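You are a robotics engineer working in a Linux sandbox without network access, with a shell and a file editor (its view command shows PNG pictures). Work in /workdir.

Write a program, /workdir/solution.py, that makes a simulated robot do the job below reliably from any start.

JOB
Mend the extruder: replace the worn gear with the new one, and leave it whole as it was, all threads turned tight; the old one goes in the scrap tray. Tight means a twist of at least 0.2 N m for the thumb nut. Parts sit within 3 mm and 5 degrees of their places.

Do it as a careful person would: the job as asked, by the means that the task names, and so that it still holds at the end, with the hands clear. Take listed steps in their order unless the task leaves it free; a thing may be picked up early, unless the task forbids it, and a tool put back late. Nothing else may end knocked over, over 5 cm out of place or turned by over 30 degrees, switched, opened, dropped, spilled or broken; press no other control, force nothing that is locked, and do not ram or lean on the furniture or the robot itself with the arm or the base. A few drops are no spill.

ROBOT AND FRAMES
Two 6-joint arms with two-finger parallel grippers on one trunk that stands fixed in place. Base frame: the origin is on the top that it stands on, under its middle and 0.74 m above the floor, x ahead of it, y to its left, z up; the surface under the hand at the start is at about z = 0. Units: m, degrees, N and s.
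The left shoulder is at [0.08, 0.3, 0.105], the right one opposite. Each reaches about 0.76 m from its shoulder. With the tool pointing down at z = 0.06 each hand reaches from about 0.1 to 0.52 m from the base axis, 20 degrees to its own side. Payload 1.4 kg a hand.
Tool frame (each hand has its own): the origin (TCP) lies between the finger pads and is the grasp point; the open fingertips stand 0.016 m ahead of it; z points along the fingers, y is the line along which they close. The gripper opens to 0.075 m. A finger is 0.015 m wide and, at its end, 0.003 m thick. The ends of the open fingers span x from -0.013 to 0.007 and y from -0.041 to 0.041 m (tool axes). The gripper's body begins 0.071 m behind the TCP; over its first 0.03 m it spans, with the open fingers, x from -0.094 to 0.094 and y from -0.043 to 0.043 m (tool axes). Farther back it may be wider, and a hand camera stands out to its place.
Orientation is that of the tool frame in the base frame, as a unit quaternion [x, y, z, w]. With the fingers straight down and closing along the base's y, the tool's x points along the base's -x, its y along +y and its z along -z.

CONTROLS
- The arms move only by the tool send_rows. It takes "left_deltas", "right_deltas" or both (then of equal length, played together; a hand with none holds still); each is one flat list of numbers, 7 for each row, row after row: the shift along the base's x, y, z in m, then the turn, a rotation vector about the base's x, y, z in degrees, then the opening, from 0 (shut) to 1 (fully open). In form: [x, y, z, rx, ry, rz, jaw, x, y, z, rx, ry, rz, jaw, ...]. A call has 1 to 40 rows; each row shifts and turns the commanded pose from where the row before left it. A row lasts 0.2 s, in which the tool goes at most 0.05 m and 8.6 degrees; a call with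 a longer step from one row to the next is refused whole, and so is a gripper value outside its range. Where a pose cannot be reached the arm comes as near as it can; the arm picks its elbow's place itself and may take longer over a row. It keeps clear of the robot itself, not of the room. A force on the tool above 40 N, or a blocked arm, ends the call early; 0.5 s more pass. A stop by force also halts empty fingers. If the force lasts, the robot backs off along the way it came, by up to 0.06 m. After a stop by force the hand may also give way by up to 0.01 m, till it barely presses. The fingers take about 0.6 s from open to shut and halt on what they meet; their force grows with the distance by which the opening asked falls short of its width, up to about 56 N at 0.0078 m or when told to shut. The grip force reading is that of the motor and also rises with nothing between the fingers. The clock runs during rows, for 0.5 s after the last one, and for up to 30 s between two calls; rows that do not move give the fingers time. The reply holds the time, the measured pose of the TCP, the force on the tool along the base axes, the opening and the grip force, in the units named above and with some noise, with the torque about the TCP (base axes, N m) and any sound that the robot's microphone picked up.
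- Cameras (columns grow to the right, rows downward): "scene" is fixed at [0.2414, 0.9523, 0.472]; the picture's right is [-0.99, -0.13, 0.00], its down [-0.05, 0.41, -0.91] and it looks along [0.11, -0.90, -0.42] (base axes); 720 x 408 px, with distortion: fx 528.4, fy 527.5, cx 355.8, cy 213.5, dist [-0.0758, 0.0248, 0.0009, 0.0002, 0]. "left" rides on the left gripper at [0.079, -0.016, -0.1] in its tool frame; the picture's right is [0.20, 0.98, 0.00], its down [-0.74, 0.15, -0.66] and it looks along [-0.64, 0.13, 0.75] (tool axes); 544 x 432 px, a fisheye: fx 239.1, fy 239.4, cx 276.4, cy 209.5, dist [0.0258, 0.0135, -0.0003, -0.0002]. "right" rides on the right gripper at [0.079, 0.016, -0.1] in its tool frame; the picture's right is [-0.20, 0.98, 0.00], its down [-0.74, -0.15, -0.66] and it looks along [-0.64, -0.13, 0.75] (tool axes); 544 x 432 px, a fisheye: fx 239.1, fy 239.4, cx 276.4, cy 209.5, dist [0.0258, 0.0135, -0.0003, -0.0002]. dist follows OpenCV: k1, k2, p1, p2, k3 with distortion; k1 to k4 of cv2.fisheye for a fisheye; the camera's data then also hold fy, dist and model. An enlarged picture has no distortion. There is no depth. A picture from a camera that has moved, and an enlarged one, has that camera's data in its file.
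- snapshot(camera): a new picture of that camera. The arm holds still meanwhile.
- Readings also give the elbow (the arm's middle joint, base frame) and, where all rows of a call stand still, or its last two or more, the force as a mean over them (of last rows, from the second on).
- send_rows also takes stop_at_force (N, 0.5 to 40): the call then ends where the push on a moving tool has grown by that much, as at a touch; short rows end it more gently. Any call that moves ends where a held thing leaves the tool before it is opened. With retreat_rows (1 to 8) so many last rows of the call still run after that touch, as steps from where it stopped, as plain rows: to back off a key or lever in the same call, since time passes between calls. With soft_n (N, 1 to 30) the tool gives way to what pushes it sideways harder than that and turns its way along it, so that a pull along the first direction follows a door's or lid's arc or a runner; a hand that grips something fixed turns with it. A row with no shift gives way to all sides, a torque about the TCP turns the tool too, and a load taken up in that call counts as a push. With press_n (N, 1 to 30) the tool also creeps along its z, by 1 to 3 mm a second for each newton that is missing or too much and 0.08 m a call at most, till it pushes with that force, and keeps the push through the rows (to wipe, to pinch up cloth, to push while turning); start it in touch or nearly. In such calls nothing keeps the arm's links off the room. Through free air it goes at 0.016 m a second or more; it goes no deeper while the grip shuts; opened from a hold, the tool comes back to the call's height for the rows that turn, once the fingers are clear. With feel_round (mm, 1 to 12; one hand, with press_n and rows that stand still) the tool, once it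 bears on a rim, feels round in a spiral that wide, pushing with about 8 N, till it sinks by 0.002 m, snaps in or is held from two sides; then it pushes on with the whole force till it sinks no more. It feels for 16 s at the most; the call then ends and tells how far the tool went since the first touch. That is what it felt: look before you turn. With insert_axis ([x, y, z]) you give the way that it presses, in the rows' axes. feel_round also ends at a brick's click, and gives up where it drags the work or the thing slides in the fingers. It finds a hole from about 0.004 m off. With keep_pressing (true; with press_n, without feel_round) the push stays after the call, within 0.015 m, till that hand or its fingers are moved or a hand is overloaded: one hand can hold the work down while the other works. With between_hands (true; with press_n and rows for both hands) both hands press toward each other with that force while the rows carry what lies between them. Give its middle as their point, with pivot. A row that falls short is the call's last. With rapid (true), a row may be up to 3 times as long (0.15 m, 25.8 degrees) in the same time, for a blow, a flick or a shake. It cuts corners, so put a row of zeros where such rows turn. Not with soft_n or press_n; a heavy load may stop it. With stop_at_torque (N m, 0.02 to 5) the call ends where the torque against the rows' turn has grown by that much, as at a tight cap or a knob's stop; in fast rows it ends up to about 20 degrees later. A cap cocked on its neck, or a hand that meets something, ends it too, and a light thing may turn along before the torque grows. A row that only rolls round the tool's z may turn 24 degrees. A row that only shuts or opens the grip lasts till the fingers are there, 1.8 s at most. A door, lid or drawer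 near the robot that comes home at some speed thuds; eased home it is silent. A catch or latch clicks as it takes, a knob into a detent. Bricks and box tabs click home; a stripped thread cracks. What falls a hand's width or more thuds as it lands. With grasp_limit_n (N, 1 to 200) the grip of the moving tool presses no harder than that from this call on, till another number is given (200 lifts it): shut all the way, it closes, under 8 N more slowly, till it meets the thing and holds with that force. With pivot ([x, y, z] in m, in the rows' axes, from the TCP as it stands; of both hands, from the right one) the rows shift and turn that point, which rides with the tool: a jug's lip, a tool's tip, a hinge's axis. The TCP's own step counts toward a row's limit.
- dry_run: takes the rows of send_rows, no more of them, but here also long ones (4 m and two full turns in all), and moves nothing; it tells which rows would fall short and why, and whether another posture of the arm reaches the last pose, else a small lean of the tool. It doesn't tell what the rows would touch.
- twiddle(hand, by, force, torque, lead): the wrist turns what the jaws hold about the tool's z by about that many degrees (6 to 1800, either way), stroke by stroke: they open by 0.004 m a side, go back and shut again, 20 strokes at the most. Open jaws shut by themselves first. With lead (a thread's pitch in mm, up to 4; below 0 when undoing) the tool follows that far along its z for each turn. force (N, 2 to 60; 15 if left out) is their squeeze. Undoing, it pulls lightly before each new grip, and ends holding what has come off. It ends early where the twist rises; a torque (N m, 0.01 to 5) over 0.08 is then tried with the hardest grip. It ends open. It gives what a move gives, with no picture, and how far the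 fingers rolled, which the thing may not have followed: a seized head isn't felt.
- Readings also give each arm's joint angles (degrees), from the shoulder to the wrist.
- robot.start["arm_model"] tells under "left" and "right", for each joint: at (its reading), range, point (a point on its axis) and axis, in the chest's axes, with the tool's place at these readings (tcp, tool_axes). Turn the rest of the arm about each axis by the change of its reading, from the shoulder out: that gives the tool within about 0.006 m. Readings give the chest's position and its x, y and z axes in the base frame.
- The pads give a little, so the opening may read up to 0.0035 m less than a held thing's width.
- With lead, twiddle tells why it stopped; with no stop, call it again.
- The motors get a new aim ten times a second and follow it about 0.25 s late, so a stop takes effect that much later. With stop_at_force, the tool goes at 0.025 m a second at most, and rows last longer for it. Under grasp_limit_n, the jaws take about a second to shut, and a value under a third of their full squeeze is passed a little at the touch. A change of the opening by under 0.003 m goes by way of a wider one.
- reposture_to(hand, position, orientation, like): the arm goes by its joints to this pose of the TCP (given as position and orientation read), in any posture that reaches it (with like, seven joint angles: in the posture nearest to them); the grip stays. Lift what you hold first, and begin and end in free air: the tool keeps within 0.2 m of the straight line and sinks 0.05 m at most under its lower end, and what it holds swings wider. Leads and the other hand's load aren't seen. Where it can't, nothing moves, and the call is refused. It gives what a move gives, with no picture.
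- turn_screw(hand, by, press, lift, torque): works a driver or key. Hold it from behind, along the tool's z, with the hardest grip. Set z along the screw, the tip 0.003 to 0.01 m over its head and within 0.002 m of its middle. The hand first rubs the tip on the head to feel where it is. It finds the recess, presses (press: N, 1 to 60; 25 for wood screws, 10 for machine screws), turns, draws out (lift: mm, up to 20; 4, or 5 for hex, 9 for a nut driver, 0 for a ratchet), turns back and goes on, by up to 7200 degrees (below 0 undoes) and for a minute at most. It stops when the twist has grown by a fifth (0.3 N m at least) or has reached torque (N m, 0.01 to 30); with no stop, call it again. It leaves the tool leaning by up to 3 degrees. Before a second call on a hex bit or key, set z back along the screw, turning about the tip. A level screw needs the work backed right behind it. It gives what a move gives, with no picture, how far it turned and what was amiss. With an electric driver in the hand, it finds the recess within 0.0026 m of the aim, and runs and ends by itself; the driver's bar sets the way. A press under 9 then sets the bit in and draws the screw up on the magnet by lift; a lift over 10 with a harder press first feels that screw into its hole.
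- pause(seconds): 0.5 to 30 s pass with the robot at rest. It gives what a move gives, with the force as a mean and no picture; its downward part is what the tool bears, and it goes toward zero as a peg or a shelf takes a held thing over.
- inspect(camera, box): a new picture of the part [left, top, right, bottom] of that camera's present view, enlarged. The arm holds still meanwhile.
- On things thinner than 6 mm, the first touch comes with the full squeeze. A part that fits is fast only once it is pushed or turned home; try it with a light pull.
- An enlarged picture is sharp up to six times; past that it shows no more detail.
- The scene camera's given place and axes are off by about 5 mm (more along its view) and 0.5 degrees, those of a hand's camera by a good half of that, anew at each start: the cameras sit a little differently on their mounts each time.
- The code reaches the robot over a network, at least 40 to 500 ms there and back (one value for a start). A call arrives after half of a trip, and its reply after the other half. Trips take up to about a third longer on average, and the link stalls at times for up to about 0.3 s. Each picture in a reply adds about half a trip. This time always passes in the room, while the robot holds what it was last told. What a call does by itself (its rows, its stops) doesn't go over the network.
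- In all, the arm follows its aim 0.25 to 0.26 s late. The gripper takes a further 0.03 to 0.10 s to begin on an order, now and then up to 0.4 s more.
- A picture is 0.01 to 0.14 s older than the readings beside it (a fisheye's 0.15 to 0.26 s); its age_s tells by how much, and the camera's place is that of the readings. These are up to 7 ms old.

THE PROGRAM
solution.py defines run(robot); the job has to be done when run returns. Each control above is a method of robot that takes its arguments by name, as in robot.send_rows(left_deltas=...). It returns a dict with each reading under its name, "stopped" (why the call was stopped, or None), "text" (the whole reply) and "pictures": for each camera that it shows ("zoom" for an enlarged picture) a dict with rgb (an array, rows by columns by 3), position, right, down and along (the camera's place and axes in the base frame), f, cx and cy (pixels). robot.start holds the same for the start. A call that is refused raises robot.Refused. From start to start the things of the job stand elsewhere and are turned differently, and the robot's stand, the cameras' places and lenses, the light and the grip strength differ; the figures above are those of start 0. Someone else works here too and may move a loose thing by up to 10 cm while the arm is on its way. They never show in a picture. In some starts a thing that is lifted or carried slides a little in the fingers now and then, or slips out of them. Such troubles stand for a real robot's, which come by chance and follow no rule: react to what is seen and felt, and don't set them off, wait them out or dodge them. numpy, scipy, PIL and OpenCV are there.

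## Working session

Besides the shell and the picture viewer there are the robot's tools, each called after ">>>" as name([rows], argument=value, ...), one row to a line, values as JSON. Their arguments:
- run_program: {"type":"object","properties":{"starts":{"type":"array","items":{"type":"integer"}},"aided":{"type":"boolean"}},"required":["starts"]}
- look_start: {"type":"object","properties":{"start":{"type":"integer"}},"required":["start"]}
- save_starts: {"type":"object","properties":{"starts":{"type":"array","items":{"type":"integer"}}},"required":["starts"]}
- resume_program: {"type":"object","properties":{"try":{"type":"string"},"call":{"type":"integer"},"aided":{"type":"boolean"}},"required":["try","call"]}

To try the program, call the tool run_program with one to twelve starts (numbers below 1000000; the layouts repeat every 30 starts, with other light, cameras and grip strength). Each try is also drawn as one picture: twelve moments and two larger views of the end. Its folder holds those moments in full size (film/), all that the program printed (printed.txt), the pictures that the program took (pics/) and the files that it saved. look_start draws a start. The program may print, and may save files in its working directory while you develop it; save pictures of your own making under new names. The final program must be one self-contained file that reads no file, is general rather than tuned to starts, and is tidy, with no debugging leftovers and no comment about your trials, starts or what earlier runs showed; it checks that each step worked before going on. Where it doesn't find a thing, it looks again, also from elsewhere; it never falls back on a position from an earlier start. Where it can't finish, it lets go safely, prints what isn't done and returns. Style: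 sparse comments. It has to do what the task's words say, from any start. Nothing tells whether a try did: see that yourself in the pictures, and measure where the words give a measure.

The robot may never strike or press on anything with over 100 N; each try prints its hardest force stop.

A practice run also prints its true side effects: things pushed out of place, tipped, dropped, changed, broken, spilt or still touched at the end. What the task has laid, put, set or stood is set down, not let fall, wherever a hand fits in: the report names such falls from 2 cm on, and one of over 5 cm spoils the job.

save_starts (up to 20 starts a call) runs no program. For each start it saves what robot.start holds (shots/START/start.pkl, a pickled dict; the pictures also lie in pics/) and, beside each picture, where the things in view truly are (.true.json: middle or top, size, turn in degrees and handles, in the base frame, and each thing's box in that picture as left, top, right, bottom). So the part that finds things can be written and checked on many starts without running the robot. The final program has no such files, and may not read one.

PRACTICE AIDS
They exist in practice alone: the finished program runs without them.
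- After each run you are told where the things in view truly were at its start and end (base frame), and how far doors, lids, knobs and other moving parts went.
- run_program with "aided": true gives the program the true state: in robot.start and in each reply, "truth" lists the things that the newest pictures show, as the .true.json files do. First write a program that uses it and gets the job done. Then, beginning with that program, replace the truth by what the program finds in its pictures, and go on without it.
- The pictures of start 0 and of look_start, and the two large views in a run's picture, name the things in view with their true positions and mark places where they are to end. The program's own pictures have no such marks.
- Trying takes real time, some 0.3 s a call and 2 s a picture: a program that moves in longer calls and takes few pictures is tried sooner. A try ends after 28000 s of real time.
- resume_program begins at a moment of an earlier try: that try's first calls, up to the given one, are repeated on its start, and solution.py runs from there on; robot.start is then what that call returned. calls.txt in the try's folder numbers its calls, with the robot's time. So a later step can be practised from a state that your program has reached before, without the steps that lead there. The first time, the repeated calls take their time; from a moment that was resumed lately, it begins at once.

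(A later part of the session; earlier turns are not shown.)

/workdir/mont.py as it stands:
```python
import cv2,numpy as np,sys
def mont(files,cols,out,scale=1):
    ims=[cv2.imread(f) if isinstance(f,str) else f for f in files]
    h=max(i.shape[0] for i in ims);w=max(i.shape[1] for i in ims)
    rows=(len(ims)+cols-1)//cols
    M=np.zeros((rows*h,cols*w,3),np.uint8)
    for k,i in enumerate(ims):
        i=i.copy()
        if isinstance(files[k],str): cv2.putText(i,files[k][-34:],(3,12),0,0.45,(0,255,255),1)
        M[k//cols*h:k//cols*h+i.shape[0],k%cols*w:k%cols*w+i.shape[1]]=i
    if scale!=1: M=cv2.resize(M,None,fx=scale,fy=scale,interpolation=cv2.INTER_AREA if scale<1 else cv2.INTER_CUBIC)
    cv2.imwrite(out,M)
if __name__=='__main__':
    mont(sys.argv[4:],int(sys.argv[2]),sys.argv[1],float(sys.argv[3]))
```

>>> run_program(starts=[711,743,774,805,837,868,882,920,943,986,992,1027])

```text
start 711: the program ran to its end; ended at 884 s after 367 calls; force stops 0; side effects: none; picture: runs/028_start711/film.png
truly, at the start (base frame, m): idler bearing middle [0.222, -0.01, 0.049], turned -45.0 degrees; new gear middle [0.421, -0.053, 0.011], turned 102.0 degrees; extruder cover middle [0.212, 0.0, 0.066], turned -45.0 degrees; thumb nut middle [0.184, 0.028, 0.079], turned -45.0 degrees; thumb nut middle [0.24, -0.028, 0.079], turned -45.0 degrees; worn gear middle [0.204, 0.008, 0.049], turned -45.0 degrees; scrap tray top [0.3, 0.071, 0.004], turned 63.0 degrees; leaflet middle [0.389, 0.323, 0.133], turned -53.0 degrees; scrap tray middle [0.3, 0.071, 0.015], turned 63.0 degrees; filament reel middle [0.148, 0.573, 0.033], turned -45.0 degrees
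truly, at the end (base frame, m): idler bearing middle [0.222, -0.01, 0.049], turned -45.0 degrees; new gear middle [0.204, 0.009, 0.049], turned 60.0 degrees; extruder cover middle [0.212, 0.001, 0.066], turned -45.0 degrees; thumb nut middle [0.184, 0.028, 0.079], turned 132.0 degrees; thumb nut middle [0.24, -0.028, 0.079], turned 134.0 degrees; worn gear middle [0.284, 0.081, 0.015], turned -45.0 degrees; scrap tray top [0.3, 0.071, 0.004], turned 63.0 degrees; leaflet middle [0.389, 0.323, 0.133], turned -53.0 degrees; scrap tray middle [0.3, 0.071, 0.015], turned 63.0 degrees; filament reel middle [0.148, 0.573, 0.033], turned -45.0 degrees
Trying again: the new gear is not where it was.
The extruder is mended.

start 743: the program ran to its end; ended at 918 s after 352 calls; force stops 0; side effects: none; picture: runs/028_start743/film.png
truly, at the start (base frame, m): idler bearing middle [0.344, 0.132, 0.049], turned -135.0 degrees; new gear middle [0.194, 0.09, 0.011], turned -88.0 degrees; extruder cover middle [0.354, 0.141, 0.066], turned -135.0 degrees; thumb nut middle [0.382, 0.17, 0.079], turned -135.0 degrees; thumb nut middle [0.325, 0.113, 0.079], turned -135.0 degrees; worn gear middle [0.362, 0.15, 0.049], turned -135.0 degrees; scrap tray top [0.442, 0.227, 0.004], turned -44.0 degrees; scrap tray middle [0.442, 0.227, 0.015], turned -44.0 degrees; filament reel middle [0.29, -0.431, 0.033], turned -135.0 degrees; leaflet middle [0.525, -0.024, 0.133], turned -119.0 degrees
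truly, at the end (base frame, m): idler bearing middle [0.344, 0.132, 0.049], turned -135.0 degrees; new gear middle [0.362, 0.15, 0.049], turned -164.0 degrees; extruder cover middle [0.353, 0.142, 0.066], turned -135.0 degrees; thumb nut middle [0.382, 0.17, 0.079], turned 26.0 degrees; thumb nut middle [0.325, 0.113, 0.079], turned 50.0 degrees; worn gear middle [0.443, 0.226, 0.015], turned -45.0 degrees; scrap tray top [0.442, 0.227, 0.004], turned -44.0 degrees; scrap tray middle [0.442, 0.227, 0.015], turned -44.0 degrees; filament reel middle [0.29, -0.431, 0.033], turned -135.0 degrees; leaflet middle [0.525, -0.024, 0.133], turned -119.0 degrees
The extruder is mended.

start 774: the program ran to its end; ended at 882 s after 381 calls; force stops 0; side effects: none; picture: runs/028_start774/film.png
truly, at the start (base frame, m): new gear middle [0.304, -0.168, 0.011], turned -130.0 degrees; extruder cover middle [0.424, -0.212, 0.066], turned -45.0 degrees; thumb nut middle [0.396, -0.184, 0.079], turned -45.0 degrees; thumb nut middle [0.453, -0.24, 0.079], turned -45.0 degrees; worn gear middle [0.416, -0.204, 0.049], turned -45.0 degrees; scrap tray top [0.29, -0.035, 0.004], turned -45.0 degrees; filament reel middle [0.361, 0.361, 0.033], turned -45.0 degrees; leaflet middle [0.624, -0.14, 0.133], turned -43.0 degrees; scrap tray middle [0.29, -0.035, 0.015], turned -45.0 degrees; small spool middle [0.481, 0.354, 0.527], turned -45.0 degrees
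truly, at the end (base frame, m): new gear middle [0.416, -0.204, 0.049], turned 96.0 degrees; extruder cover middle [0.424, -0.212, 0.066], turned -45.0 degrees; thumb nut middle [0.396, -0.184, 0.079], turned -147.0 degrees; thumb nut middle [0.453, -0.24, 0.079], turned -15.0 degrees; worn gear middle [0.29, -0.037, 0.015], turned 44.0 degrees; scrap tray top [0.29, -0.035, 0.004], turned -45.0 degrees; filament reel middle [0.361, 0.361, 0.033], turned -45.0 degrees; leaflet middle [0.624, -0.14, 0.133], turned -43.0 degrees; scrap tray middle [0.29, -0.035, 0.015], turned -45.0 degrees; small spool middle [0.481, 0.354, 0.527], turned -45.0 degrees
Trying again: the second thumb nut is not where it was.
The extruder is mended.

start 805: the program ran to its end; ended at 890 s after 350 calls; force stops 0; side effects: none; picture: runs/028_start805/film.png
truly, at the start (base frame, m): idler bearing middle [0.336, 0.05, 0.049], turned 180.0 degrees; new gear middle [0.41, 0.227, 0.011], turned 34.0 degrees; extruder cover middle [0.35, 0.05, 0.066], turned -180.0 degrees; thumb nut middle [0.39, 0.05, 0.079], turned -180.0 degrees; thumb nut middle [0.31, 0.05, 0.079], turned -180.0 degrees; worn gear middle [0.362, 0.05, 0.049], turned 180.0 degrees; scrap tray top [0.57, 0.02, 0.004], turned 180.0 degrees; leaflet middle [0.39, -0.17, 0.133], turned 179.0 degrees; scrap tray middle [0.57, 0.02, 0.015], turned 180.0 degrees; filament reel middle [0.8, -0.31, 0.033], turned 180.0 degrees
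truly, at the end (base frame, m): idler bearing middle [0.336, 0.05, 0.049], turned 180.0 degrees; extruder cover middle [0.349, 0.05, 0.066], turned -180.0 degrees; thumb nut middle [0.39, 0.05, 0.079], turned -141.0 degrees; thumb nut middle [0.31, 0.05, 0.079], turned -4.0 degrees; worn gear middle [0.542, 0.019, 0.015], turned -180.0 degrees; scrap tray top [0.571, 0.019, 0.004], turned -180.0 degrees; leaflet middle [0.39, -0.17, 0.133], turned 179.0 degrees; scrap tray middle [0.571, 0.019, 0.015], turned -180.0 degrees; filament reel middle [0.8, -0.31, 0.033], turned 180.0 degrees
The extruder is mended.

start 837: the program ran to its end; ended at 852 s after 351 calls; force stops 0; side effects: none; picture: runs/028_start837/film.png
truly, at the start (base frame, m): new gear middle [0.266, 0.237, 0.011], turned -71.0 degrees; extruder cover middle [0.424, 0.212, 0.066], turned -135.0 degrees; thumb nut middle [0.453, 0.24, 0.079], turned -135.0 degrees; thumb nut middle [0.396, 0.184, 0.079], turned -135.0 degrees; worn gear middle [0.433, 0.221, 0.049], turned -135.0 degrees; scrap tray top [0.601, 0.346, 0.004], turned -135.0 degrees; filament reel middle [0.361, -0.361, 0.033], turned -135.0 degrees; scrap tray middle [0.601, 0.346, 0.015], turned -135.0 degrees; leaflet middle [0.563, -0.008, 0.133], turned -128.0 degrees
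truly, at the end (base frame, m): extruder cover middle [0.424, 0.213, 0.066], turned -135.0 degrees; thumb nut middle [0.453, 0.24, 0.079], turned 31.0 degrees; thumb nut middle [0.396, 0.184, 0.079], turned 49.0 degrees; worn gear middle [0.605, 0.348, 0.015], turned 165.0 degrees; scrap tray top [0.601, 0.346, 0.004], turned -135.0 degrees; filament reel middle [0.361, -0.361, 0.033], turned -135.0 degrees; scrap tray middle [0.601, 0.346, 0.015], turned -135.0 degrees; leaflet middle [0.563, -0.008, 0.133], turned -128.0 degrees
The extruder is mended.

start 868: the program ran to its end; ended at 814 s after 348 calls; force stops 0; side effects: none; picture: runs/028_start868/film.png
truly, at the start (base frame, m): new gear middle [0.231, 0.043, 0.011], turned -167.0 degrees; extruder cover middle [0.354, 0.141, 0.066], turned -135.0 degrees; thumb nut middle [0.382, 0.17, 0.079], turned -135.0 degrees; thumb nut middle [0.325, 0.113, 0.079], turned -135.0 degrees; worn gear middle [0.362, 0.15, 0.049], turned -135.0 degrees; scrap tray top [0.53, 0.276, 0.004], turned -135.0 degrees; scrap tray middle [0.53, 0.276, 0.015], turned -135.0 degrees; filament reel middle [0.29, -0.431, 0.033], turned -135.0 degrees; leaflet middle [0.617, -0.027, 0.133], turned -140.0 degrees
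truly, at the end (base frame, m): new gear middle [0.362, 0.15, 0.049], turned 118.0 degrees; extruder cover middle [0.353, 0.141, 0.066], turned -135.0 degrees; thumb nut middle [0.382, 0.17, 0.079], turned 45.0 degrees; thumb nut middle [0.325, 0.113, 0.079], turned 49.0 degrees; worn gear middle [0.518, 0.288, 0.015], turned -44.0 degrees; scrap tray top [0.53, 0.276, 0.004], turned -135.0 degrees; scrap tray middle [0.53, 0.276, 0.015], turned -135.0 degrees; filament reel middle [0.29, -0.431, 0.033], turned -135.0 degrees; leaflet middle [0.617, -0.027, 0.133], turned -140.0 degrees
The extruder is mended.

start 882: the program ran to its end; ended at 961 s after 381 calls; force stops 0; side effects: none; picture: runs/028_start882/film.png
truly, at the start (base frame, m): idler bearing middle [0.273, 0.061, 0.049], turned -135.0 degrees; new gear middle [0.189, -0.19, 0.011], turned 77.0 degrees; extruder cover middle [0.283, 0.071, 0.066], turned -135.0 degrees; thumb nut middle [0.311, 0.099, 0.079], turned -135.0 degrees; thumb nut middle [0.255, 0.042, 0.079], turned -135.0 degrees; worn gear middle [0.291, 0.079, 0.049], turned -135.0 degrees; scrap tray top [0.46, 0.205, 0.004], turned -135.0 degrees; scrap tray middle [0.46, 0.205, 0.015], turned -135.0 degrees; filament reel middle [0.219, -0.502, 0.033], turned -135.0 degrees; leaflet middle [0.521, -0.129, 0.133], turned -116.0 degrees
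truly, at the end (base frame, m): idler bearing middle [0.273, 0.061, 0.049], turned -135.0 degrees; new gear middle [0.291, 0.079, 0.049], turned 31.0 degrees; extruder cover middle [0.282, 0.071, 0.066], turned -135.0 degrees; thumb nut middle [0.311, 0.099, 0.079], turned 33.0 degrees; thumb nut middle [0.255, 0.042, 0.079], turned 45.0 degrees; worn gear middle [0.46, 0.204, 0.015], turned 45.0 degrees; scrap tray top [0.46, 0.205, 0.004], turned -135.0 degrees; scrap tray middle [0.46, 0.205, 0.015], turned -135.0 degrees; filament reel middle [0.219, -0.502, 0.033], turned -135.0 degrees; leaflet middle [0.521, -0.129, 0.133], turned -116.0 degrees
Trying again: the arm was stopped (stopped in row 10 (left hand): the held thing left the tool; the commanded pose is now the measured one).
Trying again: the arm was stopped (stopped in row 11 (left hand): the held thing left the tool; the commanded pose is now the measured one).
The extruder is mended.

start 920: the program ran to its end; ended at 827 s after 350 calls; force stops 0; side effects: none; picture: runs/028_start920/film.png
truly, at the start (base frame, m): new gear middle [0.326, -0.211, 0.011], turned 34.0 degrees; extruder cover middle [0.283, -0.071, 0.066], turned -45.0 degrees; thumb nut middle [0.255, -0.042, 0.079], turned -45.0 degrees; thumb nut middle [0.311, -0.099, 0.079], turned -45.0 degrees; worn gear middle [0.274, -0.062, 0.049], turned -45.0 degrees; scrap tray top [0.215, 0.048, 0.004], turned -147.0 degrees; leaflet middle [0.461, 0.073, 0.133], turned -46.0 degrees; filament reel middle [0.219, 0.502, 0.033], turned -45.0 degrees; scrap tray middle [0.215, 0.048, 0.015], turned -147.0 degrees
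truly, at the end (base frame, m): new gear middle [0.274, -0.062, 0.049], turned -19.0 degrees; extruder cover middle [0.284, -0.071, 0.066], turned -45.0 degrees; thumb nut middle [0.255, -0.042, 0.079], turned 133.0 degrees; thumb nut middle [0.311, -0.099, 0.079], turned 130.0 degrees; worn gear middle [0.214, 0.049, 0.015], turned 30.0 degrees; scrap tray top [0.215, 0.048, 0.004], turned -147.0 degrees; leaflet middle [0.461, 0.073, 0.133], turned -46.0 degrees; filament reel middle [0.219, 0.502, 0.033], turned -45.0 degrees; scrap tray middle [0.215, 0.048, 0.015], turned -147.0 degrees
The extruder is mended.

start 943: the program ran to its end; ended at 833 s after 360 calls; force stops 0; side effects: none; picture: runs/028_start943/film.png
truly, at the start (base frame, m): idler bearing middle [0.273, 0.061, 0.049], turned -135.0 degrees; new gear middle [0.274, 0.17, 0.011], turned -16.0 degrees; extruder cover middle [0.283, 0.071, 0.066], turned -135.0 degrees; thumb nut middle [0.311, 0.099, 0.079], turned -135.0 degrees; thumb nut middle [0.255, 0.042, 0.079], turned -135.0 degrees; worn gear middle [0.291, 0.079, 0.049], turned -135.0 degrees; scrap tray top [0.46, 0.205, 0.004], turned -135.0 degrees; scrap tray middle [0.46, 0.205, 0.015], turned -135.0 degrees; leaflet middle [0.491, -0.155, 0.133], turned -117.0 degrees; filament reel middle [0.219, -0.502, 0.033], turned -135.0 degrees
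truly, at the end (base frame, m): idler bearing middle [0.273, 0.061, 0.049], turned -135.0 degrees; new gear middle [0.291, 0.079, 0.049], turned -167.0 degrees; extruder cover middle [0.283, 0.071, 0.066], turned -135.0 degrees; thumb nut middle [0.311, 0.099, 0.079], turned 44.0 degrees; thumb nut middle [0.255, 0.042, 0.079], turned 43.0 degrees; worn gear middle [0.461, 0.205, 0.015], turned 45.0 degrees; scrap tray top [0.46, 0.205, 0.004], turned -135.0 degrees; scrap tray middle [0.46, 0.205, 0.015], turned -135.0 degrees; leaflet middle [0.491, -0.155, 0.133], turned -117.0 degrees; filament reel middle [0.219, -0.502, 0.033], turned -135.0 degrees
Trying again: the cover is not where it was.
The extruder is mended.

start 986: the program ran to its end; ended at 807 s after 377 calls; force stops 0; side effects: none; picture: runs/028_start986/film.png
truly, at the start (base frame, m): new gear middle [0.298, -0.163, 0.011], turned -170.0 degrees; extruder cover middle [0.424, -0.212, 0.066], turned -45.0 degrees; thumb nut middle [0.396, -0.184, 0.079], turned -45.0 degrees; thumb nut middle [0.453, -0.24, 0.079], turned -45.0 degrees; worn gear middle [0.416, -0.204, 0.049], turned -45.0 degrees; filament reel middle [0.361, 0.361, 0.033], turned -45.0 degrees; scrap tray middle [0.29, -0.035, 0.015], turned -45.0 degrees; leaflet middle [0.625, -0.008, 0.133], turned -38.0 degrees; small spool middle [0.481, 0.354, 0.527], turned -45.0 degrees; small spool middle [0.361, 0.474, 0.527], turned -45.0 degrees
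truly, at the end (base frame, m): new gear middle [0.416, -0.204, 0.049], turned 55.0 degrees; extruder cover middle [0.424, -0.213, 0.066], turned -45.0 degrees; thumb nut middle [0.396, -0.184, 0.079], turned 131.0 degrees; thumb nut middle [0.453, -0.24, 0.079], turned -83.0 degrees; worn gear middle [0.291, -0.036, 0.015], turned 45.0 degrees; filament reel middle [0.361, 0.361, 0.033], turned -45.0 degrees; scrap tray middle [0.29, -0.035, 0.015], turned -45.0 degrees; leaflet middle [0.625, -0.008, 0.133], turned -38.0 degrees; small spool middle [0.481, 0.354, 0.527], turned -45.0 degrees; small spool middle [0.361, 0.474, 0.527], turned -45.0 degrees
The extruder is mended.

start 992: the program ran to its end; ended at 815 s after 349 calls; force stops 0; side effects: none; picture: runs/028_start992/film.png
truly, at the start (base frame, m): new gear middle [0.177, 0.179, 0.011], turned -135.0 degrees; extruder cover middle [0.283, 0.071, 0.066], turned -135.0 degrees; thumb nut middle [0.311, 0.099, 0.079], turned -135.0 degrees; thumb nut middle [0.255, 0.042, 0.079], turned -135.0 degrees; worn gear middle [0.291, 0.079, 0.049], turned -135.0 degrees; scrap tray top [0.375, 0.033, 0.004], turned -118.0 degrees; leaflet middle [0.546, -0.058, 0.133], turned -136.0 degrees; filament reel middle [0.219, -0.502, 0.033], turned -135.0 degrees; scrap tray middle [0.375, 0.033, 0.015], turned -118.0 degrees
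truly, at the end (base frame, m): idler bearing middle [0.273, 0.061, 0.049], turned -135.0 degrees; new gear middle [0.291, 0.079, 0.049], turned 119.0 degrees; extruder cover middle [0.283, 0.07, 0.066], turned -135.0 degrees; thumb nut middle [0.311, 0.099, 0.079], turned 56.0 degrees; thumb nut middle [0.255, 0.042, 0.079], turned 39.0 degrees; worn gear middle [0.375, 0.033, 0.015], turned -121.0 degrees; scrap tray top [0.376, 0.033, 0.004], turned -118.0 degrees; leaflet middle [0.546, -0.058, 0.133], turned -136.0 degrees; scrap tray middle [0.376, 0.033, 0.015], turned -118.0 degrees; filament reel middle [0.219, -0.502, 0.033], turned -135.0 degrees
The extruder is mended.

start 1027: the program ran to its end; ended at 841 s after 351 calls; force stops 0; side effects: none; picture: runs/028_start1027/film.png
truly, at the start (base frame, m): idler bearing middle [0.344, 0.132, 0.049], turned -135.0 degrees; new gear middle [0.293, -0.038, 0.011], turned -149.0 degrees; extruder cover middle [0.354, 0.141, 0.066], turned -135.0 degrees; thumb nut middle [0.382, 0.17, 0.079], turned -135.0 degrees; thumb nut middle [0.325, 0.113, 0.079], turned -135.0 degrees; worn gear middle [0.362, 0.15, 0.049], turned -135.0 degrees; scrap tray top [0.53, 0.276, 0.004], turned -135.0 degrees; scrap tray middle [0.53, 0.276, 0.015], turned -135.0 degrees; filament reel middle [0.29, -0.431, 0.033], turned -135.0 degrees; leaflet middle [0.573, -0.059, 0.133], turned -139.0 degrees
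truly, at the end (base frame, m): idler bearing middle [0.344, 0.132, 0.049], turned -135.0 degrees; new gear middle [0.362, 0.15, 0.049], turned -148.0 degrees; extruder cover middle [0.353, 0.141, 0.066], turned -135.0 degrees; thumb nut middle [0.382, 0.17, 0.079], turned 42.0 degrees; thumb nut middle [0.325, 0.113, 0.079], turned 46.0 degrees; worn gear middle [0.534, 0.275, 0.015], turned 180.0 degrees; scrap tray top [0.531, 0.276, 0.004], turned -135.0 degrees; scrap tray middle [0.531, 0.276, 0.015], turned -135.0 degrees; filament reel middle [0.29, -0.431, 0.033], turned -135.0 degrees; leaflet middle [0.573, -0.059, 0.133], turned -139.0 degrees
The extruder is mended.
```

```bash
cd /workdir && for s in 805 837; do ls runs/028_start$s/pics/*.png | wc -l; done; python3 mont.py v/a.jpg 10 0.33 $(ls runs/028_start805/pics/*.png | tail -42 | head -20) $(ls runs/028_start837/pics/*.png | tail -42 | head -20)
```

```text
71
71
```

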